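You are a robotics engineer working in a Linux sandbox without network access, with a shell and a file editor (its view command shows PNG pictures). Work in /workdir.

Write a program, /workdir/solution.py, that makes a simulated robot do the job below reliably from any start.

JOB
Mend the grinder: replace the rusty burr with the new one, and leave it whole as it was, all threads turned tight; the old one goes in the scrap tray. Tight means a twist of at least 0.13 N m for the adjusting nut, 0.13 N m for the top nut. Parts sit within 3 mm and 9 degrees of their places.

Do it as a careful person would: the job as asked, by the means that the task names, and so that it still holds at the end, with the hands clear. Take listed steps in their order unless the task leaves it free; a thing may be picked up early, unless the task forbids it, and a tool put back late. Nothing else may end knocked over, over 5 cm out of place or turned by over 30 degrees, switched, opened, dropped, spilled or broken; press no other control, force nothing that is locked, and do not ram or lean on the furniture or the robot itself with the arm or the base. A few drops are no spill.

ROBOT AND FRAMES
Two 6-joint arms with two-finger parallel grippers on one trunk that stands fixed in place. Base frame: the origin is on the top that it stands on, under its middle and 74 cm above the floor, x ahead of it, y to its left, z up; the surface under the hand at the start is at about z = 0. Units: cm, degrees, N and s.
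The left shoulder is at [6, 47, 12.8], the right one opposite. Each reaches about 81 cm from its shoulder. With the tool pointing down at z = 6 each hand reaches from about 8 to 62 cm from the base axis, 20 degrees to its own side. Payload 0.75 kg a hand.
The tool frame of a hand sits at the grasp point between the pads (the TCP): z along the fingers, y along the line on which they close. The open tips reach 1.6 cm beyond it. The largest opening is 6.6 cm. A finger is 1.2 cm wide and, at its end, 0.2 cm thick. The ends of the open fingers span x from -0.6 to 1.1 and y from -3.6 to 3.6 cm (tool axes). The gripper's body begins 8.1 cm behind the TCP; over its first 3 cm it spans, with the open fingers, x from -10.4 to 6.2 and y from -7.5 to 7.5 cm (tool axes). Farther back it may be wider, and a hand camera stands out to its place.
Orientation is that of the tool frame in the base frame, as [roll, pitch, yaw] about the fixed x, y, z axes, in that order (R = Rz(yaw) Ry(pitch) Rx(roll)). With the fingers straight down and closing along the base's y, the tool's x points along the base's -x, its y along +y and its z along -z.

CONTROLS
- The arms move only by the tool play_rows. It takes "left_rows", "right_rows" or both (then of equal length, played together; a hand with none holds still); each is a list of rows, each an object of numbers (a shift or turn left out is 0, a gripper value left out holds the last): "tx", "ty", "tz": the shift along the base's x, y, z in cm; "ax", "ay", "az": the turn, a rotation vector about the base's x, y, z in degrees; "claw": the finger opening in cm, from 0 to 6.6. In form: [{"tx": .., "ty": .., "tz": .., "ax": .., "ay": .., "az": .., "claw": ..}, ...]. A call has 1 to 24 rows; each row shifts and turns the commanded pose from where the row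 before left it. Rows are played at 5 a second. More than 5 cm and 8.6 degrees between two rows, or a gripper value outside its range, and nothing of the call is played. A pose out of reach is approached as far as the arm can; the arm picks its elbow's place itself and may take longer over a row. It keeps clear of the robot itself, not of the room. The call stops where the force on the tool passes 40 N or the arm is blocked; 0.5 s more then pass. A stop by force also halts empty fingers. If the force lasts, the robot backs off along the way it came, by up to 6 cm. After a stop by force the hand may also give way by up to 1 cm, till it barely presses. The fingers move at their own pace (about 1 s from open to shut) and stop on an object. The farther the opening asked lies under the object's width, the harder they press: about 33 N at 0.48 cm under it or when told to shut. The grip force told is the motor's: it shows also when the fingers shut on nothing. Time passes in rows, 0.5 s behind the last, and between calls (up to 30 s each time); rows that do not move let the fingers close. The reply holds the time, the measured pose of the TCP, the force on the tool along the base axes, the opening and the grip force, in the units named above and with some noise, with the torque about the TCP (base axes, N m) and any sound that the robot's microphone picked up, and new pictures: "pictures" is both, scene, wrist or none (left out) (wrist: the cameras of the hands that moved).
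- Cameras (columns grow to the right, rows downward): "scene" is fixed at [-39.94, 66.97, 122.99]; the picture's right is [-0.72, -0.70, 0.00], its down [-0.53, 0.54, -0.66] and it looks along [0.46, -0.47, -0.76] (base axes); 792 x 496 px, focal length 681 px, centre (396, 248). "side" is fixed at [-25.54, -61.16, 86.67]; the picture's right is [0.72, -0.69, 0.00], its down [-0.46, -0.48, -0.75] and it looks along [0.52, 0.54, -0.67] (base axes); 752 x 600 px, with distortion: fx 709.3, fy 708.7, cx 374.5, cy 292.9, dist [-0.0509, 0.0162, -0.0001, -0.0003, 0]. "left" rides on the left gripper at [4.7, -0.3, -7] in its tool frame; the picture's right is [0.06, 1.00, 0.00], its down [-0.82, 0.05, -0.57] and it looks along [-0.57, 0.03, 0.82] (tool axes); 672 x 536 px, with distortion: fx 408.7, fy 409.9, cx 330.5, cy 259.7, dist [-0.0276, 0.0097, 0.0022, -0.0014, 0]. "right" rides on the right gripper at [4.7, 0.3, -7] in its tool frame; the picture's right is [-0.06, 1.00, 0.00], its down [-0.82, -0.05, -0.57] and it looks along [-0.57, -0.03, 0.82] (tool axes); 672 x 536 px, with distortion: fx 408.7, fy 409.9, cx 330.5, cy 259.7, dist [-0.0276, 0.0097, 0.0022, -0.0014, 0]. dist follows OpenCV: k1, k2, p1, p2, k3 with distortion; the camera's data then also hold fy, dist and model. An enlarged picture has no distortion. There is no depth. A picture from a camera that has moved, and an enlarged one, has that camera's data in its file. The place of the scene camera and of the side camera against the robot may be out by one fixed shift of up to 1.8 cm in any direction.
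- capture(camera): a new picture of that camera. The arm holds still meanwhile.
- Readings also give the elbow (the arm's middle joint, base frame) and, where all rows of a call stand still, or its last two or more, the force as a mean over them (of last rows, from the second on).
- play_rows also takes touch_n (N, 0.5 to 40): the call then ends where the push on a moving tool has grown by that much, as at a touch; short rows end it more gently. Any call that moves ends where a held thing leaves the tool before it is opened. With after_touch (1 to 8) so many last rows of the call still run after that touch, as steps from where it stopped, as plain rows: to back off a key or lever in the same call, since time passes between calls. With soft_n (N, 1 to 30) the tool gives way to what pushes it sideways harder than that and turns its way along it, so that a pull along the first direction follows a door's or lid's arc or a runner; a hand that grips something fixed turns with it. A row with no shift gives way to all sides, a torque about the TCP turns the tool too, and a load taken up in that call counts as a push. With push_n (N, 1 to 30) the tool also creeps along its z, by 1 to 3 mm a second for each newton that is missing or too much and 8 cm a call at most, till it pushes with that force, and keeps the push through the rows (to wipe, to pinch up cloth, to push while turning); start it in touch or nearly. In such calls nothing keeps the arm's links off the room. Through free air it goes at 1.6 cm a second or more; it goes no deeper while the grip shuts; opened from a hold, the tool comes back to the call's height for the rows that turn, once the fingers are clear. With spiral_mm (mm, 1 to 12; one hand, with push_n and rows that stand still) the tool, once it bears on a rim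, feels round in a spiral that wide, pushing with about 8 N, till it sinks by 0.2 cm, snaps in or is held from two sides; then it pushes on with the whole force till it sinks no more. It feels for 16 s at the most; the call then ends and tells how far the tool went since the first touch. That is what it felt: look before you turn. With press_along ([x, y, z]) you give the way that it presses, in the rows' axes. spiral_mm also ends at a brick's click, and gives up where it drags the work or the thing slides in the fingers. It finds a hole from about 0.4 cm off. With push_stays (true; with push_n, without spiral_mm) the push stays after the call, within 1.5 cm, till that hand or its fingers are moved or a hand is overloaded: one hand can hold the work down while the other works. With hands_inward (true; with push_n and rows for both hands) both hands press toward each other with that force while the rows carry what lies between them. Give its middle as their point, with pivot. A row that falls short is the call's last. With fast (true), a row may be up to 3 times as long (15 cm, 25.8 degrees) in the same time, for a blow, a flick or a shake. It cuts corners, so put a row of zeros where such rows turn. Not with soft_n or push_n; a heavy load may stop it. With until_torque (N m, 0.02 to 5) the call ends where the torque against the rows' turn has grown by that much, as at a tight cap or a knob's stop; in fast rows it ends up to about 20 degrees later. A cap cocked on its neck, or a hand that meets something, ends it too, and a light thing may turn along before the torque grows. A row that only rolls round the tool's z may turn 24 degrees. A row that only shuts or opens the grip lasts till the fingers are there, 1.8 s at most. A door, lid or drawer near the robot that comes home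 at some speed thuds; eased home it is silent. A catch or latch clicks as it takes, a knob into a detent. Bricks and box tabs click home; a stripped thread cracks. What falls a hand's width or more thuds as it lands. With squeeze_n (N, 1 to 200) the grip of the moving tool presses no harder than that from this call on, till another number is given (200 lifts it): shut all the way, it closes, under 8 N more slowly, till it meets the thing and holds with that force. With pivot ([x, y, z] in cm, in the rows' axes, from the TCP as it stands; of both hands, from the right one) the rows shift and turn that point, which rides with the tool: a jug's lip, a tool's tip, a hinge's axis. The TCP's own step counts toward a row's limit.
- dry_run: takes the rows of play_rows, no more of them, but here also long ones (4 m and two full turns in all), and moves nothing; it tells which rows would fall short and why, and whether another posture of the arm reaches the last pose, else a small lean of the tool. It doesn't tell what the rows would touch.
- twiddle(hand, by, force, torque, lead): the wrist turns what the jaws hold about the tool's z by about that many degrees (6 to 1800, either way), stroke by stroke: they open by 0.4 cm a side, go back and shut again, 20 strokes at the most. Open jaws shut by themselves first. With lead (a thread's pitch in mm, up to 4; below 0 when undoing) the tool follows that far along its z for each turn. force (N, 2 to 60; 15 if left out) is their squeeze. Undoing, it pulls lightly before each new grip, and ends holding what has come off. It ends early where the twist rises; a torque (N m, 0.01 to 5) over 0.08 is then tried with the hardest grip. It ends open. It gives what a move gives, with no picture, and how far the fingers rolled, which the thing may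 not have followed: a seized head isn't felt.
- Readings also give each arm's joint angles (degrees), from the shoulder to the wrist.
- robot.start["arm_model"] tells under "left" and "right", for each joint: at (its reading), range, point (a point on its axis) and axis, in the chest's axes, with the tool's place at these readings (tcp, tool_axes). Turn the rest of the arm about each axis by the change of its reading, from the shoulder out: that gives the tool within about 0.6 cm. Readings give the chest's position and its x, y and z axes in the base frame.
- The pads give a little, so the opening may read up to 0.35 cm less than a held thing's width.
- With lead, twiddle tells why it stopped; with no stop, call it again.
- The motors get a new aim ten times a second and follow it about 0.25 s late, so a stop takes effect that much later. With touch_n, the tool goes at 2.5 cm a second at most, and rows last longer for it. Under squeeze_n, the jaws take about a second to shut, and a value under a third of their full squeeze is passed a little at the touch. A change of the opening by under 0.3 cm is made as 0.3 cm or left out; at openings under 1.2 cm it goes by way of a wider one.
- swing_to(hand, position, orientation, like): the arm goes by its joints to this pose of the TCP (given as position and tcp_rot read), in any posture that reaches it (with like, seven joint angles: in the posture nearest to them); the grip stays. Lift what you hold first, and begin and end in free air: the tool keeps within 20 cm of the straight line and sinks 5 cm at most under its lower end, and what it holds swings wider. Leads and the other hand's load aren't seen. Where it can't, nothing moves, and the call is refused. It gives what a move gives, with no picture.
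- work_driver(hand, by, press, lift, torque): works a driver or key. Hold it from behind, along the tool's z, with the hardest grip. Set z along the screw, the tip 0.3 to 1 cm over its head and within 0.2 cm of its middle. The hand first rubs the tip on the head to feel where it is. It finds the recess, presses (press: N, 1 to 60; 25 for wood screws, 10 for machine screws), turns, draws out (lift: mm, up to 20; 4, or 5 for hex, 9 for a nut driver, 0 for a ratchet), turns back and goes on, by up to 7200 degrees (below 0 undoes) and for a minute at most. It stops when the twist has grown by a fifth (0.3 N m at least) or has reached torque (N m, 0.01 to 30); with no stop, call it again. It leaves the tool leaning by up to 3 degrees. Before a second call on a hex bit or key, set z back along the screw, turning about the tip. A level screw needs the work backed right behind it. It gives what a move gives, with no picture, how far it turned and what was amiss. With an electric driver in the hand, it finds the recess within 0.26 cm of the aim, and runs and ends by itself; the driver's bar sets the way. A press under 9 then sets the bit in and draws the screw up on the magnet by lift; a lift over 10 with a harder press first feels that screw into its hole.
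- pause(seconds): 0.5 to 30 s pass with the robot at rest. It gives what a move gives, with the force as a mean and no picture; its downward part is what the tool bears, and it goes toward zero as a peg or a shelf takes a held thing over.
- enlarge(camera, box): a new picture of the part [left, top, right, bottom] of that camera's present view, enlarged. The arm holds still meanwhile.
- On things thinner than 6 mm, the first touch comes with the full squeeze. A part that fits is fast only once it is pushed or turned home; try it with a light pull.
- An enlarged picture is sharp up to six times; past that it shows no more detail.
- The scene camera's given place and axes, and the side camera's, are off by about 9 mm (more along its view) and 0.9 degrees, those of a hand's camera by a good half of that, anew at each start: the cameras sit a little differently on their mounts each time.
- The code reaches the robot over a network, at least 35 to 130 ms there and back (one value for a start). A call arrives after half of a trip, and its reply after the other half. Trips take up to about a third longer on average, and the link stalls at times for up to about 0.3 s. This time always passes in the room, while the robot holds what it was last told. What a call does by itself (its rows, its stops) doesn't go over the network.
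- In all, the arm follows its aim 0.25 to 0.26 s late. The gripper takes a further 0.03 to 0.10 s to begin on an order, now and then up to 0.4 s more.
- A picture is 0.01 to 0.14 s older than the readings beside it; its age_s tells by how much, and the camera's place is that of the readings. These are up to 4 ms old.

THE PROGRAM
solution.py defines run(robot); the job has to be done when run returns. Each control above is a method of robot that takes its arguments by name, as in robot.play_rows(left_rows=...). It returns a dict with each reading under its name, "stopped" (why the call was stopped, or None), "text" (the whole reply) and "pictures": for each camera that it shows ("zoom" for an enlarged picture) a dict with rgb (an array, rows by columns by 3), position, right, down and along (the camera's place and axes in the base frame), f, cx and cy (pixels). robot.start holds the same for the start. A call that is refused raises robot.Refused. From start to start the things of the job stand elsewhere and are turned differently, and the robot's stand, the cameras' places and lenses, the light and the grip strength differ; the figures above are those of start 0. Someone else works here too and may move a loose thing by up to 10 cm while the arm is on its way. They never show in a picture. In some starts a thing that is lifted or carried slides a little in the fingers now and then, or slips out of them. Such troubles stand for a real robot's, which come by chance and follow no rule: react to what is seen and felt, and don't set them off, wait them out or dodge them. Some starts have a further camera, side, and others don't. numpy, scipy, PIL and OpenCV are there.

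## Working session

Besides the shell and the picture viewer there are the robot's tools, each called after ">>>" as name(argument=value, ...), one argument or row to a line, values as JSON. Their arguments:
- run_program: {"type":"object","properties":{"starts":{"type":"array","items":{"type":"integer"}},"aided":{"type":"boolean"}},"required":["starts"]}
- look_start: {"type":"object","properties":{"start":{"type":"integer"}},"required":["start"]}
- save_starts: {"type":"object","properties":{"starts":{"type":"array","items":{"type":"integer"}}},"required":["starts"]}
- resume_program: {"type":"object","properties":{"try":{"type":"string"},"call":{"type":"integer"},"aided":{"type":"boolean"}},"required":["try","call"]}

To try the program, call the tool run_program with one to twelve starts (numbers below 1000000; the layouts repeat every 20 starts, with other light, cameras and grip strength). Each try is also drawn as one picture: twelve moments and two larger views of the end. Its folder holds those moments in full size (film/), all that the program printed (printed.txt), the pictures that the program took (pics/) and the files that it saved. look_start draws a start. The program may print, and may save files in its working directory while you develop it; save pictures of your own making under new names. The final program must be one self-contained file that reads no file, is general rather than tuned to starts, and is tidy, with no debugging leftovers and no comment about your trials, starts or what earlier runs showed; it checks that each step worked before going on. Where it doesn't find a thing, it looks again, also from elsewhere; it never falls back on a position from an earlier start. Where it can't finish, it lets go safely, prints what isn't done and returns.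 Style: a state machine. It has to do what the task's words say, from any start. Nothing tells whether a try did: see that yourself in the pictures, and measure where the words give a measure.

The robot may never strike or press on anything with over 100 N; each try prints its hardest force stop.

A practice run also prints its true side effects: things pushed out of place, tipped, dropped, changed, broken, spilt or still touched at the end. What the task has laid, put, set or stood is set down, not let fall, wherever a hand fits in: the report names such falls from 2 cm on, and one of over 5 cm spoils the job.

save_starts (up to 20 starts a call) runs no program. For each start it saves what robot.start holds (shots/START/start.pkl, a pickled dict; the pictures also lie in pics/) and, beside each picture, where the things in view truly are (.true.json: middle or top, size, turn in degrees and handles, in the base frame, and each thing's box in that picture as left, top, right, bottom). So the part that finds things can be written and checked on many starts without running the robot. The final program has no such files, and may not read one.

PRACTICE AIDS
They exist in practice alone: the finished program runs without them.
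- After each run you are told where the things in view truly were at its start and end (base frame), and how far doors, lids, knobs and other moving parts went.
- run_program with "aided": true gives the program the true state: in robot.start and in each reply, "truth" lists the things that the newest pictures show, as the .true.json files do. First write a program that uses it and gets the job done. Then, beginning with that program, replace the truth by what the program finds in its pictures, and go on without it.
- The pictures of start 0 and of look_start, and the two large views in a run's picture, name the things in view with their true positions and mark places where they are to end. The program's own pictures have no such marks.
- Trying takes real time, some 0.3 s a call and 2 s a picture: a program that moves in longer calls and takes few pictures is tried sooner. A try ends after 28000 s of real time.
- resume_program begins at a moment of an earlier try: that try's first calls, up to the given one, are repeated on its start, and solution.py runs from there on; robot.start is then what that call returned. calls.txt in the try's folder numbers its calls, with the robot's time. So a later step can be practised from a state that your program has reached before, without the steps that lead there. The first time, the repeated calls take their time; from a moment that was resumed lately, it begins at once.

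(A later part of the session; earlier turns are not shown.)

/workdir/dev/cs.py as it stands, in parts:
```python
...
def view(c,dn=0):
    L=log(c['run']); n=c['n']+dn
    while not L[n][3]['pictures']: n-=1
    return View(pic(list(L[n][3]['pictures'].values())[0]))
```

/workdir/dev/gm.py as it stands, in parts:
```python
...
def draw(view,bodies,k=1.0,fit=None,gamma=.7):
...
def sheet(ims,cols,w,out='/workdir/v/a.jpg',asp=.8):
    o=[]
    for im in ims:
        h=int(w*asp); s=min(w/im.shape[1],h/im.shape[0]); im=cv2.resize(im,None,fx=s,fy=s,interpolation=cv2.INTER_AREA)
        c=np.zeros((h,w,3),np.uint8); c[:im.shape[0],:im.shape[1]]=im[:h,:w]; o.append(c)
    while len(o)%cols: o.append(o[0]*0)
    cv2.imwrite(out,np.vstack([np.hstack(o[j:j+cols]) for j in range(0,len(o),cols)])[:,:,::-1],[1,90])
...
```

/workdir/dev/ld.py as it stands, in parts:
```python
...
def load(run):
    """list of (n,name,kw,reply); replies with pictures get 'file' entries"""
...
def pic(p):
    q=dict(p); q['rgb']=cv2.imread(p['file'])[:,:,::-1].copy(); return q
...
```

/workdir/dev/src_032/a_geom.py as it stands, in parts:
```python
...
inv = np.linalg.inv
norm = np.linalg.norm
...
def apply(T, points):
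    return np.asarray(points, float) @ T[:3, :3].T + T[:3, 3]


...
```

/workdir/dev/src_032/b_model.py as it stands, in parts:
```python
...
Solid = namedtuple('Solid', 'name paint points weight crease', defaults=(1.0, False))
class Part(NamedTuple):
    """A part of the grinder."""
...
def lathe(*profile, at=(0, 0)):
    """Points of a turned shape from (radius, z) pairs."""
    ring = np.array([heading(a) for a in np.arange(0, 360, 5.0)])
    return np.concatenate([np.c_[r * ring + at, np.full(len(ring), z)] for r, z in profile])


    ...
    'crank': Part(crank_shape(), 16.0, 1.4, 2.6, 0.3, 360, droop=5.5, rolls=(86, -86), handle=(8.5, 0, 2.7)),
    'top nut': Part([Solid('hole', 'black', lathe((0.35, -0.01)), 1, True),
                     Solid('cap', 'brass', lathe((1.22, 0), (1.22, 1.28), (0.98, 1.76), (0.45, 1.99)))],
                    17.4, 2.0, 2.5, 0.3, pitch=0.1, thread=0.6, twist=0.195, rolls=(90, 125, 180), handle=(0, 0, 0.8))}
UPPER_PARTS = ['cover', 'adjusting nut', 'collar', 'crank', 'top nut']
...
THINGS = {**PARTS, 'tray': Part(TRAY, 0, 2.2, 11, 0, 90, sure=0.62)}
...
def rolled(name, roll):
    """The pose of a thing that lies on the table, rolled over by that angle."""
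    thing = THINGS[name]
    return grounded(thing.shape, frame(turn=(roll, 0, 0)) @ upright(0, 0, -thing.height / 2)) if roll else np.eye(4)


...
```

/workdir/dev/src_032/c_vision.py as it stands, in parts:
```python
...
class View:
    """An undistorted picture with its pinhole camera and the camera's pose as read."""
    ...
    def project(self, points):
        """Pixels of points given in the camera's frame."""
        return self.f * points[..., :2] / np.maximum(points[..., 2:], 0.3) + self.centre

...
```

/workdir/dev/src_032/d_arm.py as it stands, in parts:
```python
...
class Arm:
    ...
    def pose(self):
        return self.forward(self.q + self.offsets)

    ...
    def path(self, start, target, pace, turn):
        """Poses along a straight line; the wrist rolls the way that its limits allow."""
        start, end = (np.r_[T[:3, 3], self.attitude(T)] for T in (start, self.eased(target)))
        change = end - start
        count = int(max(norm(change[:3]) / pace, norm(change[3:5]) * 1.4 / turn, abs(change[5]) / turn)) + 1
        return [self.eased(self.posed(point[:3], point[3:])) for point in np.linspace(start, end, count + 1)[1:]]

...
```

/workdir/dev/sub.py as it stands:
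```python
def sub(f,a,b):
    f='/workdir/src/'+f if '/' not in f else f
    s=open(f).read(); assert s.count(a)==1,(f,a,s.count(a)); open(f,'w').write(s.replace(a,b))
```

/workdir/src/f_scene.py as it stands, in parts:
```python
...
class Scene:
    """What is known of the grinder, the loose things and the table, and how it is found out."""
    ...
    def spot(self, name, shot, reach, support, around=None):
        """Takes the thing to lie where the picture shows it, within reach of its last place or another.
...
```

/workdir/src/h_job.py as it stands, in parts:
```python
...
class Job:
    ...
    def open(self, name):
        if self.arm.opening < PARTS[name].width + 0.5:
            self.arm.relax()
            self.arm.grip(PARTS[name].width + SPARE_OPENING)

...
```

```bash
cd /workdir; cat dev/trace.py | head -90; cat dev/gm.py; head -30 dev/rp.py
```

```text
# ---- dev tracing (not part of the final program)
import sys as _sys
np.set_printoptions(precision=2,suppress=True,linewidth=250)
_N={'cover':'hopper cover','collar':'locking collar','crank':'grinder crank','tray':'boxmill scrap'}
class _T: job=None; fits=[]; f=None; pic=0
def _truth(name):
    for _,_,_,r in _T.job.robot.log[::-1]:
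        if r.get('truth'):
            for t in r['truth']:
                if t['name']==_N.get(name,name): return 'T[%s z%s y%s t%s]'%(t.get('centre',t.get('top'))[:2],t.get('foot_top_z',[0])[0],t['yaw'],t.get('tilt'))
            return 'T[unseen]'
    return ''
def _log(*a):
    print('%4d %4.0f'%(_T.job.robot.n,_T.job.arm.reply['time']),*a,file=_T.f,flush=True)
_best=best
def best(fits,least=8):
    f=_best(fits,least); _T.fits.append(f); return f
def _sup(k): return ' '.join('%.2f/%d'%(f.support,len(f.hit)) if f else '-' for f in _T.fits[k:])
def _wrap(cls,name,before,after):
    f=getattr(cls,name)
    def g(self,*a,**k):
        del _T.fits[:-40]; mark=object(); n0=_T.job.robot.n; b=before(self,*a,**k); keep=_T.fits; _T.fits=[]; r='RAISED'
        try: r=f(self,*a,**k); return r
        finally: _log(after(self,r,b,n0,*a,**k),_sup(0)); _T.fits=keep
    setattr(cls,name,g)
_no=lambda *a,**k:None
def _pz(T): return '%s y%.0f t%.1f'%(T[:3,3],yaw_of(T),tilt_of(T))
def _forces(arm,n0,key='_wrist_force',i=2,fmt='%.0f'): return ' '.join(fmt%r[arm.side+key][i] for n,_,_,r in _T.job.robot.log[n0+1:] if arm.side+key in r)
for _n in 'survey search inspect unscrew lift_off fit_on screw_on check_crank slacken straighten park scrap pick_up recover take_stock give_up'.split():
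    def _b(s,n=_n): _log('==',n,s.scene.held or (s.due if n=='pick_up' else s.scene.top)); return s.scene.held
    _wrap(Job,_n,_b,lambda s,r,b,n0,n=_n:'-- %s %s %s grinder %s %s'%(n,s.arm.side,repr(_sys.exc_info()[1]) if r=='RAISED' else '',s.scene.calibration.state[24:],_truth('grinder')))
_wrap(Arm,'creep',_no,lambda s,r,b,n0,t,*a,**k:'  creep %s to %.2f miss %s Fz %s Fxy %s'%(r,apply(s.pose,s.point)[2],s.miss(t),_forces(s,n0),s.force[:2]))
_wrap(Arm,'settle',_no,lambda s,r,b,n0,t,*a,**k:'  settle n%d miss %s'%(_T.job.robot.n-n0,s.miss(t)))
_wrap(Arm,'allows',_no,lambda s,r,b,n0,t:'  allows %s %s'%(r,t[:3,3]))
_wrap(Job,'close',_no,lambda s,r,b,n0,name:'  close w%.2f g%.0f F%s roll %.0f'%(s.arm.opening,s.arm.reply[s.arm.side+'_grip_force'],s.arm.force,s.arm.roll))
_wrap(Job,'tighten',_no,lambda s,r,b,n0,idle:'  tighten %s idle %.2f Mz %s'%(r,idle,_forces(s.arm,n0,'_moment',2,'%.2f')))
_wrap(Scene,'sight',lambda s,a,**k:inv(a.camera)@s.on_shaft(17),lambda s,r,b,n0,a,**k:'  sight d%s'%twist_of(inv(b)@inv(a.camera)@s.on_shaft(17)))
_wrap(Scene,'calibrate',_no,lambda s,r,b,n0,a,first:'  cal %s %s %s'%(a.side,a.offsets,s.calibration.state[24:]))
_wrap(Scene,'fit_mount',_no,lambda s,r,b,n0,a,sh:'  mount')
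_wrap(Scene,'gauge',_no,lambda s,r,b,n0,a:'  gauge %s %s %.2f %s'%(s.top,r,s.stack[s.top],_truth(s.top)))
_wrap(Scene,'crank_turn',_no,lambda s,r,b,n0,a:'  crank_turn %s %s nut %s grinder %s'%(r if r=='RAISED' else round(r,1),_truth('crank'),_truth('top nut'),_truth('grinder')))
_wrap(Scene,'rise',_no,lambda s,r,b,n0,a,m:'  rise %s %s %s'%(r if r=='RAISED' else round(r,2),_truth('grinder'),_truth(s.held)))
_wrap(Scene,'spot',lambda s,n,*a:s.lying[n],lambda s,r,b,n0,n,sh,reach,sup,*a:'  spot %s r%d %s roll %s %s d%s %s'%(n,reach,r,s.rolls.get(n),_pz(s.lying[n]),twist_of(inv(b)@s.lying[n])[[0,1,2,5]],_truth(n)))
_wrap(Scene,'measure_hold',lambda s,a,**k:a.hold,lambda s,r,b,n0,a,**k:'  hold%s d%s on %s %s'%('!'*len(k),twist_of(inv(b)@a.hold),_pz(inv(s.grinder)@a.pose@a.hold),_truth(s.held)))
def run(robot):
    _T.f=open('log.txt','w'); _T.job=Job(Rec(robot)); _T.job.run()
import sys; sys.path.insert(0,'/workdir/dev')
from ld import *
for f in ('a_geom','b_model','c_vision'): exec(open(f'/workdir/src/{f}.py').read())
def draw(view,bodies,k=1.0,fit=None,gamma=.7):
    im=cv2.resize((255*(view.rgb.clip(0,255)/255)**gamma).astype(np.uint8),None,fx=k,fy=k,interpolation=cv2.INTER_CUBIC)
    if bodies:
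        o=Outline(view,bodies)
        for p in o.pixels: cv2.circle(im,tuple(np.round(((p+.5)*k-.5)*8).astype(int).tolist()),6,(0,255,255),-1,cv2.LINE_AA,3)
    for f in ([] if fit is None else fit if isinstance(fit,list) else [fit]):
      if f.outline is not None:
        for p,h in zip(f.outline.pixels,f.hit): cv2.circle(im,tuple(np.round(((p+.5)*k-.5)*8).astype(int).tolist()),7,(0,255,0) if h else (255,0,255),-1,cv2.LINE_AA,3)
    return im
def sheet(ims,cols,w,out='/workdir/v/a.jpg',asp=.8):
    o=[]
    for im in ims:
        h=int(w*asp); s=min(w/im.shape[1],h/im.shape[0]); im=cv2.resize(im,None,fx=s,fy=s,interpolation=cv2.INTER_AREA)
        c=np.zeros((h,w,3),np.uint8); c[:im.shape[0],:im.shape[1]]=im[:h,:w]; o.append(c)
    while len(o)%cols: o.append(o[0]*0)
    cv2.imwrite(out,np.vstack([np.hstack(o[j:j+cols]) for j in range(0,len(o),cols)])[:,:,::-1],[1,90])
G0=dict(bw=6.8,bz0=.25,bz1=.7,xw=5.75,tw=6.5,tz0=6.4,tz1=6.8,hr=5.0,hz=9.7,cr=5.0,cz1=10.6,c2r=3.9,c2z=11.8,ar=2.06,nr=1.23,nz=18.7,kx=8.4,ky=0,kr=1.2,kz0=18.6,kz1=19.4,hub=1.25)
def gmodel(g):
    g=type('G',(),g)
    return [Solid('foot','wood',block((g.bw,g.bz0),(g.bw,g.bz1),corner=.25)),
            Solid('box','wood',block((g.xw,.9),(g.xw,6.2)),0),
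            Solid('plate','wood',block((g.tw,g.tz0),(g.tw,g.tz1),corner=.25)),
            Solid('hopper','iron',lathe((2.8,7.2),(g.hr,g.hz),(g.hr,10.3))),
            Solid('cover','red',lathe((g.cr,10.3),(g.cr,g.cz1),(g.c2r,g.c2z),(1.3,12.7))),
            Solid('hub','red',lathe((g.hub,12.6),(g.hub,14)),0),
            Solid('adj','brass',lathe((g.ar,14),(g.ar,15.1))),
            Solid('collar','blue',lathe((1.4,15.1),(1.4,16))),
            Solid('crankhub','iron',lathe((1.3,16),(1.3,17.4))),
            Solid('top','brass',lathe((g.nr,17.4),(g.nr,g.nz),(.9,19.15),(.4,19.38))),
            Solid('knob','wood',lathe((.6,16.8),(g.kr,g.kz0),(g.kr,g.kz1),(.7,19.85),at=(g.kx,g.ky)))]
if __name__=='__main__':
    ims=[]
    for run,ns in(('004_start5',(51,52)),('004_start3',(53,54))):
        L=load('/workdir/runs/'+run); T={t['name']:t for t in L[0][3]['truth']}; c=T['top nut']
        W=upright(*c['centre'][:2],0,c['yaw'])
        for n in ns:
            v=View(pic(L[n][3]['pictures']['zoom'])); m=gmodel(G0)
            P=inv(v.read)@W
            red=(v.rgb[...,0]>2.2*v.rgb[...,1])&(v.rgb[...,0]>90); nn,lab,st,cen=cv2.connectedComponentsWithStats(red.astype(np.uint8)); 
            if n in(51,53):
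                u=cen[1+st[1:,4].argmax()]; q=apply(P,[0,0,11.2]); d=(u-v.project(q))*q[2]/v.f; P=frame((*d,0))@P
                f=Fit(v,m,P,[1,1,1,.5,.5,1],25); P0=f.pose
            else: f=Fit(v,m,P0,[.1,.1,.1,.1,.1,.1],6)
            print(f.support,twist_of(inv(P)@f.pose)); ims.append(draw(v,None,1,f))
    sheet(ims,2,792,asp=.7)
"""offline replay of a traced run: ns,job = replay(run, upto, hooks)"""
import os; os.environ["OMP_NUM_THREADS"]=os.environ["OPENBLAS_NUM_THREADS"]="1"
import sys,os,io,contextlib; sys.path.insert(0,'/workdir/dev')
from ld import *
class Stop(BaseException): pass
def replay(run,upto,patch=None):
    L=load('/workdir/runs/'+run); src=open(f'/workdir/runs/{run}/solution.py').read(); ns={}
    exec(src[:src.index('import pickle as _pk')],ns)
    def full(r): return {**r,'pictures':{c:pic(p) for c,p in r['pictures'].items() if 'file' in p}}
    class R:
        class Refused(Exception): pass
        n=0; start=full(L[0][3]); log=L
        def __getattr__(s,name):
            def f(**k):
                if s.n>=upto or s.n+1>=len(L): raise Stop
                s.n+=1; assert L[s.n][1]==name,(s.n,name,L[s.n][1]); return full(L[s.n][3])
            return f
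    job=ns['Job'](R())
    if patch: patch(ns,job)
    with contextlib.suppress(Stop): job.run()
    return ns,job
```

```bash
cd /workdir; cat dev/harv.py; echo ------; cat dev/harv2.py; ls v/*.pkl 2>/dev/null | head -30; ls runs/032_start704/pics | wc -l; ls runs/029_start406/pics | wc -l
```

```text
# python dev/harv.py RUN : replays and saves every spot / measure_hold / gauge case
import sys,pickle; sys.path.insert(0,'/workdir/dev')
from rp import *
run=sys.argv[1]; cases=[]
def patch(ns,job):
    S=ns['Scene']; R=job.robot
    def truth(name):
        N={'cover':'hopper cover','collar':'locking collar','crank':'grinder crank','tray':'boxmill scrap'}
        for t in R.log[R.n][3].get('truth') or []:
            if t['name']==N.get(name,name): return t
    f=S.spot
    def spot(s,name,shot,reach,sup):
        c=dict(kind='spot',run=run,n=R.n,name=name,camera=shot.camera,front=[([tuple(x) for x in a],b) for a,b in shot.front],last=s.lying[name],reach=reach,truth=truth(name),side=shot.arm.side,grinder=s.grinder,stack=dict(s.stack))
        c['ok']=f(s,name,shot,reach,sup); c['pose']=s.lying[name]; cases.append(c); return c['ok']
    S.spot=spot
    g=S.measure_hold
    def mh(s,arm,closely=False):
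        c=dict(kind='hold',run=run,n=R.n+1,name=s.held,mount=arm.mount,hold=arm.hold,opening=arm.opening,closely=closely,tool=arm.pose,side=arm.side)
        g(s,arm,closely); c.update(after=arm.hold,truth=truth(s.held)); cases.append(c)
    S.measure_hold=mh
try: replay(run,10**6,patch)
except AssertionError as e: print('diverged',e)
pickle.dump(cases,open(f'/workdir/v/cases_{run}.pkl','wb')); print(run,len(cases))
------
# harvest spot cases of an e_drop run
import sys,pickle; sys.path.insert(0,'/workdir/dev')
from rp import *
run=sys.argv[1]; cases=[]
L=load('/workdir/runs/'+run); src=open(f'/workdir/runs/{run}/solution.py').read(); ns={}
exec(src[:src.index('import pickle as _pk')],ns)
N={'cover':'hopper cover','collar':'locking collar','crank':'grinder crank','tray':'boxmill scrap'}
ns.update(_log=lambda *a:None,_truth=lambda n:'',_N=N)
exec(src[src.index('# ---- dev experiment'):],ns)
def full(r): return {**r,'pictures':{c:pic(p) for c,p in r['pictures'].items() if 'file' in p}}
class R:
    class Refused(Exception): pass
    n=0; start=full(L[0][3])
    log=property(lambda s:L[:s.n+1])
    def __getattr__(s,name):
        def f(**k):
            if s.n+1>=len(L): raise Stop
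            s.n+=1; assert L[s.n][1]==name,(s.n,name,L[s.n][1]); return full(L[s.n][3])
        return f
rob=R(); job=ns['DropJob'](rob); S=ns['Scene']; f=S.spot
def spot(s,name,shot,reach,sup,around=None):
    T={t['name']:t for t in L[rob.n][3].get('truth') or []}
    c=dict(kind='spot',run=run,n=rob.n,name=name,camera=shot.camera,front=[([tuple(x) for x in a],b) for a,b in shot.front],last=s.lying[name],reach=reach,truth=T.get(N.get(name,name)),side=shot.arm.side,grinder=s.grinder,stack=dict(s.stack),bare=s.bare,lying=dict(s.lying),missing=set(s.missing),rolls=dict(s.rolls))
    c['around']=around; c['sup']=sup; c['ok']=f(s,name,shot,reach,sup,around); c['pose']=s.lying[name]; c['roll']=s.rolls.get(name); cases.append(c); return c['ok']
S.spot=spot
try: job.run()
except (Stop,AssertionError,KeyError) as e: print('end',repr(e))
pickle.dump(cases,open(f'/workdir/v/cases_{run}.pkl','wb')); print(run,len(cases))
v/cases_023_start0.pkl
v/cases_023_start1.pkl
v/cases_023_start13.pkl
v/cases_023_start14.pkl
v/cases_023_start4.pkl
v/cases_023_start7.pkl
v/cases_023_start8.pkl
v/cases_023_start9.pkl
v/cases_024_start101.pkl
v/cases_024_start104.pkl
v/cases_024_start107.pkl
v/cases_024_start108.pkl
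v/cases_024_start109.pkl
v/cases_024_start113.pkl
v/cases_025_start106.pkl
v/cases_025_start111.pkl
v/cases_025_start112.pkl
v/cases_025_start115.pkl
v/cases_025_start116.pkl
v/cells.pkl
v/joints.pkl
v/maps.pkl
v/survey_027_start318.pkl
v/survey_029_start300.pkl
v/survey_029_start400.pkl
v/survey_029_start413.pkl
v/survey_031_start602.pkl
v/survey_031_start606.pkl
v/survey_031_start607.pkl
v/survey_031_start609.pkl
360
422
```

```bash
cd /workdir; sed -i 's/bare=s.bare/room=s.room/' dev/harv2.py; sed -i "s/^exec(src\[src.index('# ---- dev experiment'):\],ns)/exec(src[src.index('# ---- dev experiment'):],ns) if '# ---- dev experiment' in src else ns.update(DropJob=ns['Job'])/" dev/harv2.py; time (printf "033_start818\n033_start811\n033_start809\n033_start800\n" | xargs -P2 -n1 python dev/harv2.py 2>&1 | grep -v Trouble)
```

```text
Still running in the background as job /tmp/bash_jobs.1000/1eaa7496e5e9 (pid 9386).
```

```bash
cd /workdir; cat /tmp/bash_jobs.1000/1eaa7496e5e9/stdout; cat > dev/t50.py <<'E'
# top nut: per-roll best fits on harvested cases
import sys,pickle,glob; sys.path.insert(0,'/workdir/dev')
import os; os.environ["OMP_NUM_THREADS"]=os.environ["OPENBLAS_NUM_THREADS"]="1"
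from ld import *
for f in sorted(glob.glob('/workdir/src/*.py')): exec(open(f).read())
exec(open('/workdir/dev/gm.py').read().split("G0=")[0].split("exec(open(f'/workdir/src/{f}.py').read())")[1])
def cases(runs,name):
    for run in runs:
        L=load('/workdir/runs/'+run); seen=[]
        for c in pickle.load(open(f'/workdir/v/cases_{run}.pkl','rb')):
            if c['name']!=name or not c['truth'] or c['reach']>10: continue
            if any(norm(c['camera']-x)<.6 and t==c['truth']['tilt'] for x,t in seen): continue
            at=c['last'][:2,3] if c['around'] is None else np.array(c['around'][:2])
            if norm(at-c['truth']['centre'][:2])>4: continue
            seen.append((c['camera'],c['truth']['tilt']))
            v=View(pic(list(L[c['n']][3]['pictures'].values())[0]))
            c['shot']=type('S',(),dict(view=v,camera=c['camera'],front=[([Solid(*x) for x in a],b) for a,b in c['front']]))
            yield c
def scene(c,strayed=True):
    s=Scene.__new__(Scene); s.calibration=type('C',(),dict(grinder=c['grinder'])); s.stack=c['stack']; s.lying=dict(c['lying']); s.missing=set(c['missing']); s.rolls=dict(c['rolls']); s.room=c['room']
    if strayed: s.rolls.setdefault(c['name'],0)
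    return s
if __name__=='__main__':
    name=sys.argv[1]; F=Fit; made=[]; ims=[]
    def Fit(*a,**k): made.append(F(*a,**k)); return made[-1]
    bad=0;n=0
    for c in cases(sys.argv[2:],name):
        made.clear(); s=scene(c); ok=s.spot(name,c['shot'],c['reach'],c['sup'],c['around'])
        by={}
        for f in made:
            P=c['camera']@f.pose; t=np.degrees(np.arccos(np.clip(P[2,2],-1,1))); r=min([0,*np.abs(THINGS[name].rolls)],key=lambda r:abs(r-t))
            if len(f.hit)>10 and (r not in by or f.support>by[r].support): by[r]=f
        T=c['truth']['tilt']; wrong=abs(abs(s.rolls[name])-T)>40 or not ok; bad+=wrong; n+=1
        print(c['run'][-3:],c['n'],'T',T,'->',s.rolls[name] if ok else None,'XX' if wrong else '  ','h%.0f f%.0f'%(c['camera'][2,3],c['shot'].view.f),' | '.join('%d %.2f/%d z%.1f'%(r,f.support,len(f.hit),(c['camera']@f.pose@inv(rolled(name,r)))[2,3])+(' h%d/%d'%(f.hit[h].sum(),h.sum()) if (h:=norm(f.outline.points[:,:2],axis=1)<.44).any() else '') for r,f in sorted(by.items())))
        f=by.get(min(by,key=lambda r:abs(r-T))) if by else None
        if f is not None:
            v=c['shot'].view; u=v.project(apply(f.pose,(0,0,1))); h=int(2.2*v.f/f.pose[2,3]); im=draw(v,None,3,f); u=(u*3).astype(int); h*=3
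            ims.append(im[max(0,u[1]-h):u[1]+h,max(0,u[0]-h):u[0]+h])
    print(bad,'of',n); sheet(ims,9,170,asp=1)
E
python dev/t50.py 'top nut' 033_start818 033_start811 033_start809 033_start800
```

```text
[('burr', 'OK'), ('top nut', 'OK'), ('crank', 'OK')]
033_start811 42
[('burr', 'OK'), ('top nut', 'OK')] stuck
033_start809 10
[('burr', 'FAILED'), ('top nut', 'OK')] stuck
033_start800 16
[('burr', 'OK'), ('top nut', 'FAILED'), ('crank', 'OK')]
033_start818 113
818 303 T 180 -> 0 XX h42 f884 0 0.82/38 z-0.0 | 90 0.74/39 z-0.0 | 125 0.66/50 z0.0 h1/9 | 180 0.80/49 z0.1 h9/10
818 308 T 180 -> 0 XX h15 f409 0 0.70/46 z0.3 | 90 0.57/47 z-0.1 | 125 0.57/47 z0.0 | 180 0.64/59 z-0.1 h3/12
818 317 T 180 -> None XX h10 f409 0 0.47/66 z0.5 | 90 0.48/69 z0.3 | 125 0.55/85 z0.3 h16/18 | 180 0.55/85 z0.2 h5/17
818 351 T 180 -> 0 XX h39 f842 0 0.74/38 z-0.0 | 90 0.71/38 z0.0 | 125 0.65/46 z-0.0 h0/7 | 180 0.67/48 z0.0 h7/10
818 356 T 180 -> 0 XX h15 f409 0 0.65/48 z0.3 | 90 0.58/48 z-0.0 | 125 0.48/48 z0.0 | 180 0.58/62 z-0.1 h3/13
818 362 T 180 -> 180    h10 f409 0 0.49/68 z0.6 | 90 0.48/71 z0.5 | 125 0.47/68 z0.6 | 180 0.63/87 z0.2 h9/18
818 397 T 180 -> 180    h17 f409 0 0.90/42 z0.6 | 90 0.50/44 z0.2 | 125 0.48/56 z0.2 h1/10 | 180 0.91/55 z0.3 h7/12
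818 405 T 180 -> 0 XX h12 f409 0 0.86/63 z1.0 | 90 0.40/65 z0.6 | 125 0.40/78 z0.1 h1/13 | 180 0.70/81 z0.3 h8/18
818 439 T 180 -> 0 XX h16 f409 0 0.81/48 z0.9 | 90 0.52/58 z0.8 h0/9 | 125 0.54/56 z0.7 h0/8 | 180 0.63/62 z0.7 h6/13
818 445 T 180 -> 0 XX h11 f409 0 0.61/64 z0.7 | 90 0.47/68 z1.0 | 125 0.48/65 z0.8 | 180 0.60/81 z0.3 h5/16
818 461 T 90 -> 90    h42 f908 0 0.66/38 z0.0 | 90 0.84/45 z0.0 h1/7 | 125 0.73/49 z0.0 h6/9 | 180 0.63/49 z0.1 h5/10
818 466 T 90 -> 90    h14 f409 0 0.54/50 z-0.1 | 90 0.73/62 z-0.1 h1/10 | 125 0.54/68 z0.1 h7/14 | 180 0.48/65 z-0.1 h0/13
818 472 T 90 -> 90    h9 f409 0 0.55/65 z0.1 | 90 0.72/82 z0.0 h7/15 | 125 0.56/68 z0.2 | 180 0.36/81 z-0.1 h2/15
818 497 T 162 -> 90 XX h39 f862 0 0.63/38 z0.0 | 90 0.82/45 z0.0 h4/7 | 125 0.80/49 z0.0 h3/9 | 180 0.67/49 z0.0 h3/10
818 502 T 162 -> 0 XX h17 f409 0 0.93/41 z0.3 | 90 0.53/43 z0.1 | 125 0.37/54 z-0.0 h2/9 | 180 0.80/54 z-0.1 h6/12
818 508 T 162 -> 90 XX h15 f409 0 0.54/46 z0.2 | 90 0.62/48 z0.1 | 125 0.52/58 z0.3 h0/9 | 180 0.52/62 z0.2 h4/13
818 514 T 162 -> 180    h17 f409 0 0.68/41 z0.3 | 90 0.66/44 z0.2 | 125 0.50/54 z0.1 h2/9 | 180 0.80/54 z0.1 h7/12
818 521 T 162 -> 0 XX h17 f409 0 0.78/41 z0.3 | 90 0.47/43 z0.0 | 125 0.49/53 z-0.1 h0/9 | 180 0.76/54 z-0.0 h6/12
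818 539 T 162 -> 90 XX h15 f409 0 0.64/47 z0.2 | 90 0.65/48 z0.2 | 125 0.55/47 z0.2 | 180 0.55/62 z0.3 h2/13
818 563 T 162 -> 90 XX h15 f409 0 0.54/46 z0.4 | 90 0.60/48 z0.5 | 125 0.44/48 z0.4 | 180 0.48/61 z0.3 h6/13
818 661 T 162 -> 180    h12 f409 0 0.59/63 z0.5 | 90 0.44/63 z-0.1 | 125 0.44/80 z-0.1 h0/14 | 180 0.61/82 z0.0 h12/18
818 689 T 90 -> 90    h38 f835 0 0.71/38 z-0.0 | 90 1.00/38 z-0.0 | 125 0.76/46 z-0.0 h6/7 | 180 0.57/49 z-0.0 h4/10
818 694 T 90 -> 90    h16 f409 0 0.53/45 z0.1 | 90 0.98/46 z-0.2 | 125 0.72/46 z0.0 | 180 0.52/58 z-0.0 h5/12
818 700 T 90 -> 90    h10 f409 0 0.52/63 z0.0 | 90 0.92/66 z-0.1 | 125 0.65/63 z-0.3 | 180 0.47/81 z-0.3 h3/16
818 727 T 162 -> 90 XX h42 f915 0 0.63/38 z0.0 | 90 0.76/38 z-0.0 | 125 0.69/49 z0.0 h2/9 | 180 0.69/49 z0.0 h4/10
818 736 T 162 -> 180    h15 f409 0 0.65/48 z0.5 | 90 0.67/57 z0.1 h3/9 | 125 0.60/62 z-0.0 h2/12 | 180 0.69/62 z0.1 h3/13
818 742 T 162 -> 180    h12 f409 0 0.61/57 z0.3 | 90 0.57/56 z0.1 | 125 0.46/57 z0.2 | 180 0.63/70 z-0.1 h3/13
818 749 T 162 -> 90 XX h7 f409 0 0.44/66 z0.2 | 90 0.59/66 z-0.0 | 125 0.51/67 z-0.2 | 180 0.43/81 z-0.0 h4/14
818 786 T 162 -> 90 XX h13 f409 0 0.39/56 z0.0 | 90 0.64/59 z0.2 | 125 0.53/72 z0.0 h1/12 | 180 0.45/76 z0.3 h8/15
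818 793 T 162 -> 0 XX h17 f409 0 0.98/41 z0.3 | 90 0.52/44 z0.2 | 125 0.57/53 z-0.0 h2/9 | 180 0.85/54 z-0.1 h9/12
818 797 T 162 -> 0 XX h15 f409 0 0.63/46 z0.1 | 90 0.57/47 z0.3 | 125 0.46/57 z0.1 h0/9 | 180 0.44/61 z0.1 h5/13
818 803 T 162 -> None XX h10 f409 0 0.50/64 z-0.0 | 90 0.48/81 z-0.1 h4/14 | 125 0.46/67 z0.1 | 180 0.41/85 z-0.2 h9/17
818 837 T 162 -> None XX h39 f845 0 0.32/38 z0.0 | 90 0.49/39 z0.0 | 125 0.35/49 z-0.0 h1/9 | 180 0.33/49 z-0.0 h3/10
818 845 T 162 -> 90 XX h42 f937 0 0.71/38 z-0.0 | 90 0.82/38 z-0.0 | 125 0.64/47 z0.0 h2/8 | 180 0.63/49 z0.0 h6/10
818 850 T 162 -> 180    h16 f409 0 0.65/43 z0.1 | 90 0.64/45 z-0.1 | 125 0.57/58 z-0.1 h1/11 | 180 0.68/57 z-0.1 h7/12
818 857 T 162 -> 0 XX h17 f409 0 0.90/42 z0.3 | 90 0.48/44 z-0.1 | 125 0.52/54 z-0.3 h0/9 | 180 0.89/55 z-0.2 h8/12
818 863 T 162 -> 0 XX h15 f409 0 0.63/46 z0.2 | 90 0.55/49 z0.3 | 125 0.48/58 z0.2 h2/9 | 180 0.51/61 z0.1 h6/13
818 869 T 162 -> None XX h10 f409 0 0.38/63 z-0.0 | 90 0.45/66 z0.1 | 125 0.44/81 z0.1 h0/13 | 180 0.52/84 z-0.1 h6/17
818 914 T 162 -> 90 XX h11 f409 0 0.52/64 z0.3 | 90 0.55/65 z0.0 | 125 0.48/83 z-0.1 h6/16 | 180 0.52/85 z0.1 h3/18
818 948 T 162 -> 90 XX h12 f409 0 0.54/57 z0.0 | 90 0.75/59 z-0.1 | 125 0.58/57 z-0.0 | 180 0.49/71 z-0.1 h1/13
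818 954 T 162 -> 0 XX h17 f409 0 0.80/40 z0.1 | 90 0.55/42 z-0.1 | 125 0.50/52 z-0.4 h0/9 | 180 0.77/53 z-0.3 h4/12
818 960 T 162 -> 0 XX h15 f409 0 0.70/46 z0.0 | 90 0.56/48 z0.0 | 125 0.52/48 z0.1 | 180 0.57/61 z-0.0 h5/13
818 966 T 162 -> None XX h10 f409 0 0.44/63 z-0.1 | 90 0.50/68 z0.1 | 125 0.41/85 z-0.1 h5/17 | 180 0.38/81 z-0.5 h1/16
818 1000 T 162 -> None XX h39 f840 0 0.37/38 z-0.0 | 90 0.46/39 z-0.0 | 125 0.41/49 z-0.0 h2/9 | 180 0.35/49 z0.0 h3/10
811 334 T 0 -> 0    h41 f788 0 0.87/38 z-0.0 | 90 0.78/40 z-0.0 | 125 0.61/51 z0.0 h3/9 | 180 0.72/50 z-0.1 h1/11
811 339 T 0 -> 0    h14 f409 0 0.88/51 z-0.1 | 90 0.55/53 z0.1 | 125 0.48/62 z-0.1 h2/9 | 180 0.55/65 z-0.5 h0/14
811 347 T 0 -> 0    h9 f409 0 0.82/73 z0.0 | 90 0.46/90 z-0.1 h2/14 | 125 0.42/74 z-0.1 | 180 0.56/93 z-0.5 h2/19
811 365 T 90 -> 90    h41 f812 0 0.58/38 z0.0 | 90 0.92/39 z-0.1 | 125 0.57/49 z0.0 h3/8 | 180 0.54/50 z0.0 h3/11
811 370 T 90 -> 90    h15 f409 0 0.39/46 z0.3 | 90 0.79/48 z0.1 | 125 0.53/62 z-0.1 h4/11 | 180 0.44/61 z0.0 h4/14
811 377 T 90 -> 90    h11 f409 0 0.46/68 z0.1 | 90 0.76/74 z0.3 | 125 0.41/90 z-0.0 h1/15 | 180 0.36/83 z-0.1 h6/20
811 404 T 0 -> 0    h38 f800 0 0.97/38 z0.0 | 90 0.68/38 z0.0 | 125 0.60/47 z0.0 h0/8 | 180 0.79/48 z-0.1 h1/10
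811 409 T 0 -> 0    h14 f409 0 0.92/53 z0.1 | 90 0.56/55 z0.2 | 125 0.52/64 z0.1 h2/10 | 180 0.67/67 z-0.4 h0/14
811 415 T 0 -> 0    h9 f409 0 0.74/74 z0.1 | 90 0.51/78 z0.2 | 125 0.42/95 z0.2 h4/15 | 180 0.44/97 z-0.2 h8/20
811 438 T 0 -> 0    h11 f409 0 0.81/62 z-0.2 | 90 0.52/66 z-0.0 | 125 0.48/79 z-0.1 h3/12 | 180 0.64/80 z-0.8 h3/17
809 214 T 0 -> 0    h12 f409 0 0.81/57 z0.1 | 90 0.57/60 z0.3 | 125 0.49/59 z0.1 | 180 0.61/72 z-0.5 h3/15
800 288 T 0 -> 0    h11 f409 0 0.70/63 z-0.2 | 90 0.45/67 z0.0 | 125 0.48/66 z-0.1 | 180 0.50/82 z-0.6 h1/17
31 of 56
```

View /workdir/v/a.jpg

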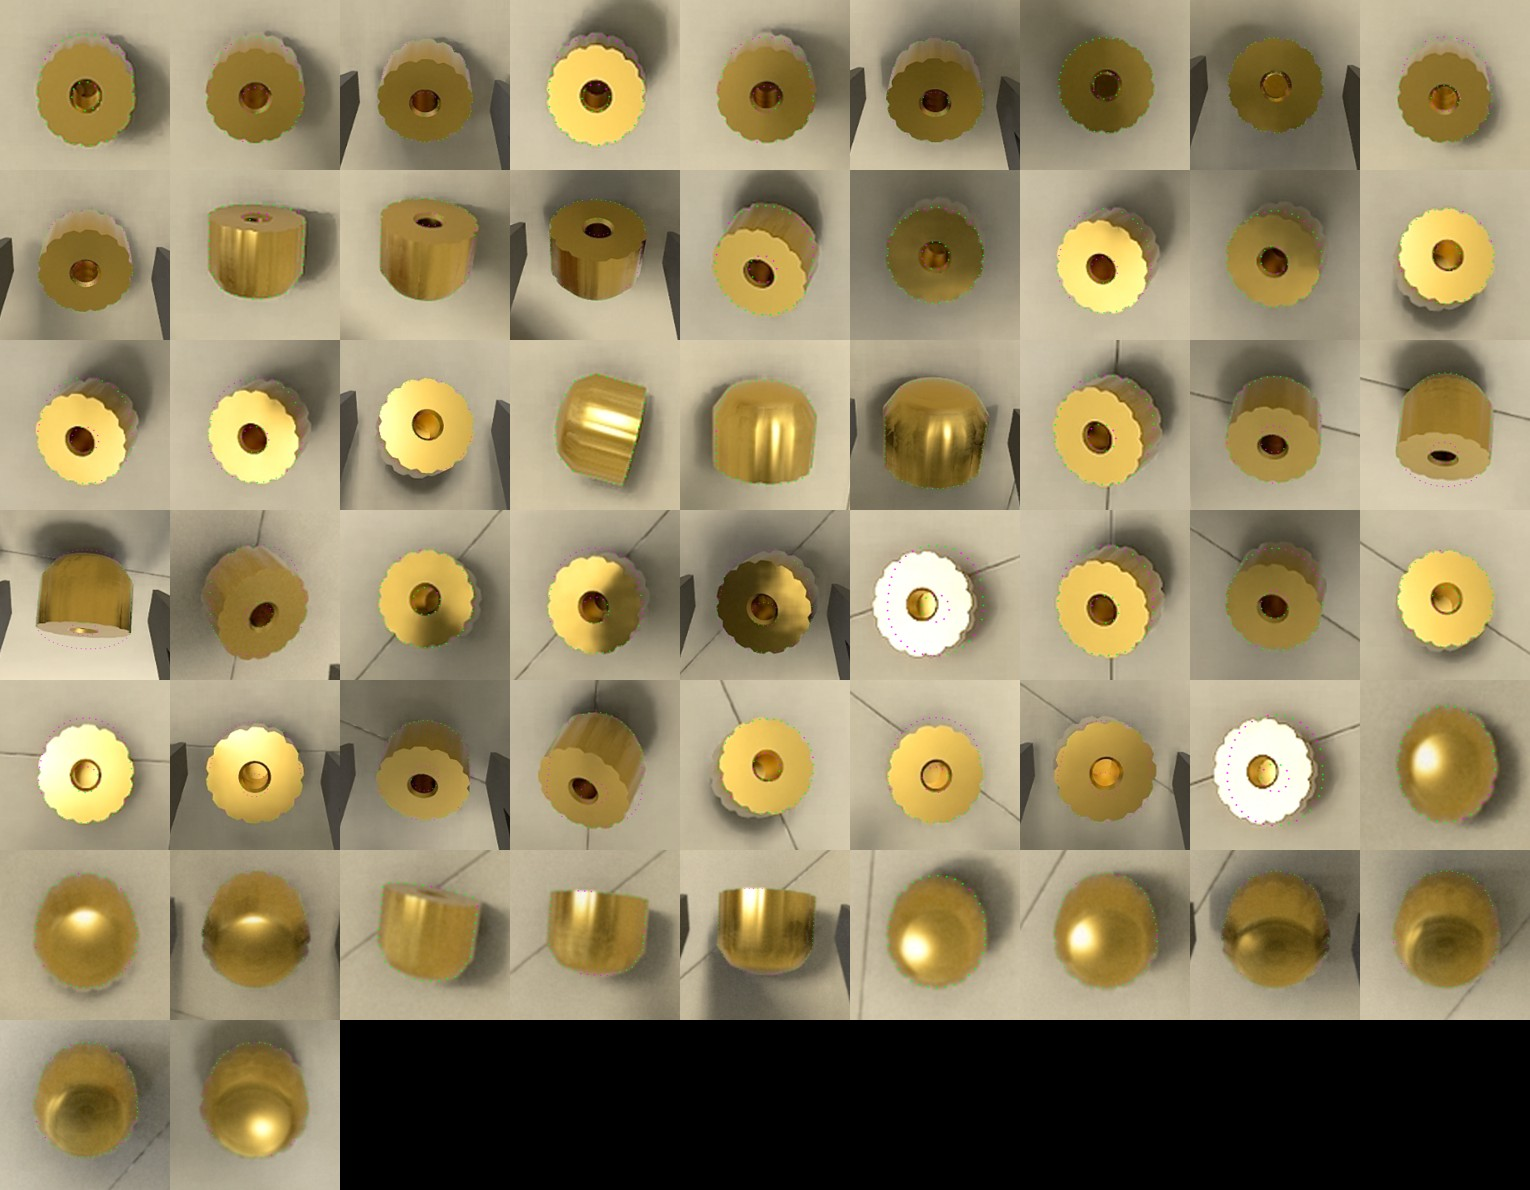

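```bash
cd /workdir; cp -r src dev/src_033; python - <<'E'
import sys; sys.path.insert(0,'dev')
from sub import sub
sub('b_model.py',"""    'top nut': Part([Solid('hole', 'black', lathe((0.35, -0.01)), 1, True),
                     Solid('cap', 'brass', lathe((1.22, 0), (1.22, 1.28), (0.98, 1.76), (0.45, 1.99)))],
                    17.4, 2.0, 2.5, 0.3, pitch=0.1, thread=0.6, twist=0.195, rolls=(90, 125, 180), handle=(0, 0, 0.8))}""",
"""    'top nut': Part([Solid('hole', 'brass', lathe((0.39, 0)), 1, True),
                     Solid('face', 'brass', lathe((1.21, 0)), 1, True),
                     Solid('cap', 'brass', lathe((1.22, 0), (1.22, 1.28), (0.98, 1.76), (0.45, 1.99)))],
                    17.4, 2.0, 2.5, 0.3, pitch=0.1, thread=0.6, twist=0.195,
                    rolls=(90, 125, 162, 180), handle=(0, 0, 0.8))}""")
E
python dev/t50.py 'top nut' 033_start818 033_start811 033_start809 033_start800 | sed -E 's/ z-?0\.[0-3]//g; s/ 0\./ ./g; s/f409//'
```

```text
818 303 T 180 -> 162    h42 f884 0 .82/38 | 90 .74/39 | 125 .60/57 h0/8 | 162 1.00/48 h12/12 | 180 .90/59 h12/12
818 308 T 180 -> 180    h15  0 .70/46 | 90 .57/47 | 125 .57/47 | 162 .73/59 h9/14 | 180 .74/76 h8/14
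818 317 T 180 -> 180    h10  0 .47/66 z0.5 | 90 .48/65 | 125 .50/103 h10/19 | 162 .55/97 h9/21 | 180 .72/109 h20/20
818 351 T 180 -> 162    h39 f842 0 .74/38 | 90 .71/38 | 125 .58/57 h0/8 | 162 1.00/48 h12/12 | 180 .80/59 h11/11
818 356 T 180 -> 180    h15  0 .65/48 | 90 .58/48 | 125 .50/74 h0/11 | 162 .74/61 h11/15 | 180 .82/78 h12/15
818 362 T 180 -> 180    h10  0 .49/68 z0.6 | 90 .48/71 z0.5 | 125 .47/104 h9/20 | 162 .51/95 h10/21 | 180 .65/111 h18/20
818 397 T 180 -> 180    h17  0 .90/42 z0.6 | 90 .50/44 | 125 .41/68 h1/11 | 162 .69/71 z0.5 h9/14 | 180 .91/57 z0.4 h9/14
818 405 T 180 -> 0 XX h12  0 .86/63 z1.0 | 90 .40/65 z0.6 | 125 .40/100 h2/15 | 162 .63/101 z0.5 h19/20 | 180 .73/83 z0.4 h16/20
818 439 T 180 -> 0 XX h16  0 .81/48 z0.9 | 90 .49/49 z0.9 | 125 .49/49 z0.8 | 162 .64/61 z0.5 h15/15 | 180 .76/75 z0.6 h14/14
818 445 T 180 -> 180    h11  0 .61/64 z0.7 | 90 .47/68 z1.0 | 125 .48/65 z0.8 | 162 .43/106 z0.7 h13/19 | 180 .68/104 z0.4 h19/19
818 461 T 90 -> 90    h42 f908 0 .66/38 | 90 .95/56 h8/8 | 125 .72/60 h9/9 | 162 .77/48 h8/12 | 180 .58/59 h5/11
818 466 T 90 -> 90    h14  0 .54/50 | 90 .84/77 h11/11 | 125 .51/82 h8/15 | 162 .57/69 h4/16 | 180 .51/81 h3/14
818 472 T 90 -> 90    h9  0 .57/65 | 90 .82/105 h16/17 | 125 .56/68 | 162 .51/103 h6/18 | 180 .38/104 h9/17
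818 497 T 162 -> 162    h39 f862 0 .63/38 | 90 .68/38 | 125 .70/60 h4/10 | 162 .92/61 h10/10 | 180 .60/60 h5/11
818 502 T 162 -> 180    h17  0 .93/41 | 90 .53/43 | 125 .41/70 h1/11 | 162 .78/68 h12/13 | 180 .93/55 h10/13
818 508 T 162 -> 162    h15  0 .53/47 | 90 .62/48 | 125 .47/74 h0/10 | 162 .90/77 h14/14 | 180 .45/76 h14/14
818 514 T 162 -> 162    h17  0 .71/41 | 90 .66/44 | 125 .44/70 h1/11 | 162 .77/70 h12/13 | 180 .75/56 h8/14
818 521 T 162 -> 180    h17  0 .78/41 | 90 .47/43 | 125 .46/67 h1/10 | 162 .81/70 h13/13 | 180 .93/56 h14/14
818 539 T 162 -> 162    h15  0 .64/47 | 90 .65/48 | 125 .56/48 | 162 .87/79 h14/14 | 180 .49/77 h14/14
818 563 T 162 -> 162    h15  0 .54/46 z0.4 | 90 .60/48 z0.5 | 125 .44/48 z0.4 | 162 .85/74 h14/14 | 180 .50/76 z0.4 h14/14
818 661 T 162 -> 162    h12  0 .59/63 z0.5 | 90 .44/63 | 125 .43/101 h0/15 | 162 .76/104 h21/21 | 180 .64/85 h13/21
818 689 T 90 -> 90    h38 f835 0 .71/38 | 90 1.00/38 | 125 .69/61 h7/10 | 162 .73/49 h7/12 | 180 .68/60 h10/11
818 694 T 90 -> 90    h16  0 .53/45 | 90 .98/46 | 125 .72/46 | 162 .67/58 h7/14 | 180 .44/75 h6/14
818 700 T 90 -> 90    h10  0 .49/63 | 90 .92/66 | 125 .65/63 | 162 .57/102 h8/16 | 180 .55/103 h11/18
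818 727 T 162 -> 162    h42 f915 0 .66/38 | 90 .76/38 | 125 .68/62 h2/10 | 162 .95/61 h11/11 | 180 .68/60 h11/11
818 736 T 162 -> 162    h15  0 .62/48 z0.5 | 90 .56/71 h6/10 | 125 .57/77 h3/13 | 162 .88/77 h13/13 | 180 .68/76 h5/14
818 742 T 162 -> 162    h12  0 .61/57 | 90 .57/56 | 125 .44/57 | 162 .92/84 h12/12 | 180 .49/86 h5/14
818 749 T 162 -> 162    h7  0 .45/66 | 90 .59/66 | 125 .49/69 | 162 .82/65 | 180 .41/102 h8/15
818 786 T 162 -> 162    h13  0 .43/56 | 90 .64/59 | 125 .57/92 h6/14 | 162 .81/98 z0.4 h15/17 | 180 .42/95 h9/17
818 793 T 162 -> 0 XX h17  0 .98/41 | 90 .52/44 | 125 .54/67 h3/10 | 162 .96/55 h13/13 | 180 .93/55 h13/13
818 797 T 162 -> 162    h15  0 .64/45 | 90 .57/47 | 125 .51/74 h4/11 | 162 .85/60 h14/15 | 180 .56/77 h12/14
818 803 T 162 -> 162    h10  0 .53/64 | 90 .47/101 h6/15 | 125 .56/109 h10/20 | 162 .68/111 h20/21 | 180 .37/111 h16/20
818 837 T 162 -> None XX h39 f845 0 .32/38 | 90 .49/39 | 125 .35/62 h2/10 | 162 .56/62 h12/12 | 180 .47/60 h11/11
818 845 T 162 -> 162    h42 f937 0 .71/38 | 90 .82/38 | 125 .68/60 h3/10 | 162 .83/58 h11/11 | 180 .72/60 h11/11
818 850 T 162 -> 162    h16  0 .65/43 | 90 .64/45 | 125 .51/73 h4/12 | 162 .84/73 h12/13 | 180 .67/67 h7/14
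818 857 T 162 -> 180    h17  0 .90/42 | 90 .48/44 | 125 .47/68 h0/10 | 162 .93/61 h14/14 | 180 1.00/57 h14/14
818 863 T 162 -> 162    h15  0 .63/46 | 90 .55/49 | 125 .48/73 h2/10 | 162 .87/67 h15/15 | 180 .64/78 z0.5 h14/15
818 869 T 162 -> 162    h10  0 .40/63 | 90 .45/66 | 125 .45/107 h15/20 | 162 .77/101 h21/21 | 180 .37/113 h18/20
818 914 T 162 -> 162    h11  0 .52/64 | 90 .55/65 | 125 .45/64 | 162 .85/107 h18/18 | 180 .53/106 h6/20
818 948 T 162 -> 162    h12  0 .54/57 | 90 .75/59 | 125 .58/57 | 162 .81/91 h15/15 | 180 .44/90 h3/15
818 954 T 162 -> 180    h17  0 .80/40 | 90 .55/42 | 125 .42/66 z-0.4 h0/10 | 162 .85/68 h13/13 | 180 .93/54 h13/13
818 960 T 162 -> 162    h15  0 .70/46 | 90 .56/48 | 125 .52/48 | 162 .98/61 h15/15 | 180 .53/78 h13/15
818 966 T 162 -> 162    h10  0 .44/63 | 90 .50/68 | 125 .46/109 h16/20 | 162 .71/93 h16/21 | 180 .37/112 h14/20
818 1000 T 162 -> None XX h39 f840 0 .37/38 | 90 .46/39 | 125 .43/60 h5/9 | 162 .54/59 h12/12 | 180 .54/59 h11/11
811 334 T 0 -> 0    h41 f788 0 .87/38 | 90 .78/40 | 125 .59/63 h4/10 | 162 .60/58 h1/12 | 180 .72/50 h1/12
811 339 T 0 -> 0    h14  0 .90/51 | 90 .55/53 | 125 .48/81 h3/12 | 162 .61/67 h4/16 | 180 .61/80 z-0.5 h6/15
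811 347 T 0 -> 0    h9  0 .82/73 | 90 .46/114 h8/16 | 125 .46/117 h10/16 | 162 .54/110 h14/24 | 180 .63/117 z-0.4 h13/21
811 365 T 90 -> 90    h41 f812 0 .61/38 | 90 .92/39 | 125 .59/64 h8/10 | 162 .57/56 h9/12 | 180 .62/50 h9/12
811 370 T 90 -> 90    h15  0 .41/46 | 90 .79/48 | 125 .57/77 h8/12 | 162 .47/76 h8/15 | 180 .50/62 h8/15
811 377 T 90 -> 90    h11  0 .49/68 | 90 .76/74 | 125 .49/118 h12/18 | 162 .43/115 h11/22 | 180 .43/94 h11/23
811 404 T 0 -> 0    h38 f800 0 .97/38 | 90 .68/38 | 125 .70/61 h7/10 | 162 .73/48 h7/12 | 180 .74/58 h5/11
811 409 T 0 -> 0    h14  0 .92/53 | 90 .56/55 | 125 .58/90 h8/15 | 162 .60/70 h5/17 | 180 .66/83 h9/16
811 415 T 0 -> 0    h9  0 .76/74 | 90 .51/118 h8/17 | 125 .48/119 h10/16 | 162 .45/128 h17/25 | 180 .44/132 z0.4 h13/24
811 438 T 0 -> 0    h11  0 .81/62 | 90 .52/66 | 125 .49/107 h9/18 | 162 .56/85 h12/21 | 180 .71/101 z-0.7 h14/19
809 214 T 0 -> 0    h12  0 .81/57 | 90 .57/60 | 125 .58/97 h10/16 | 162 .63/75 h9/18 | 180 .43/95 h12/18
800 288 T 0 -> 0    h11  0 .70/63 | 90 .45/67 | 125 .44/111 h6/18 | 162 .54/89 z-0.4 h7/20 | 180 .37/106 h9/20
5 of 56
```

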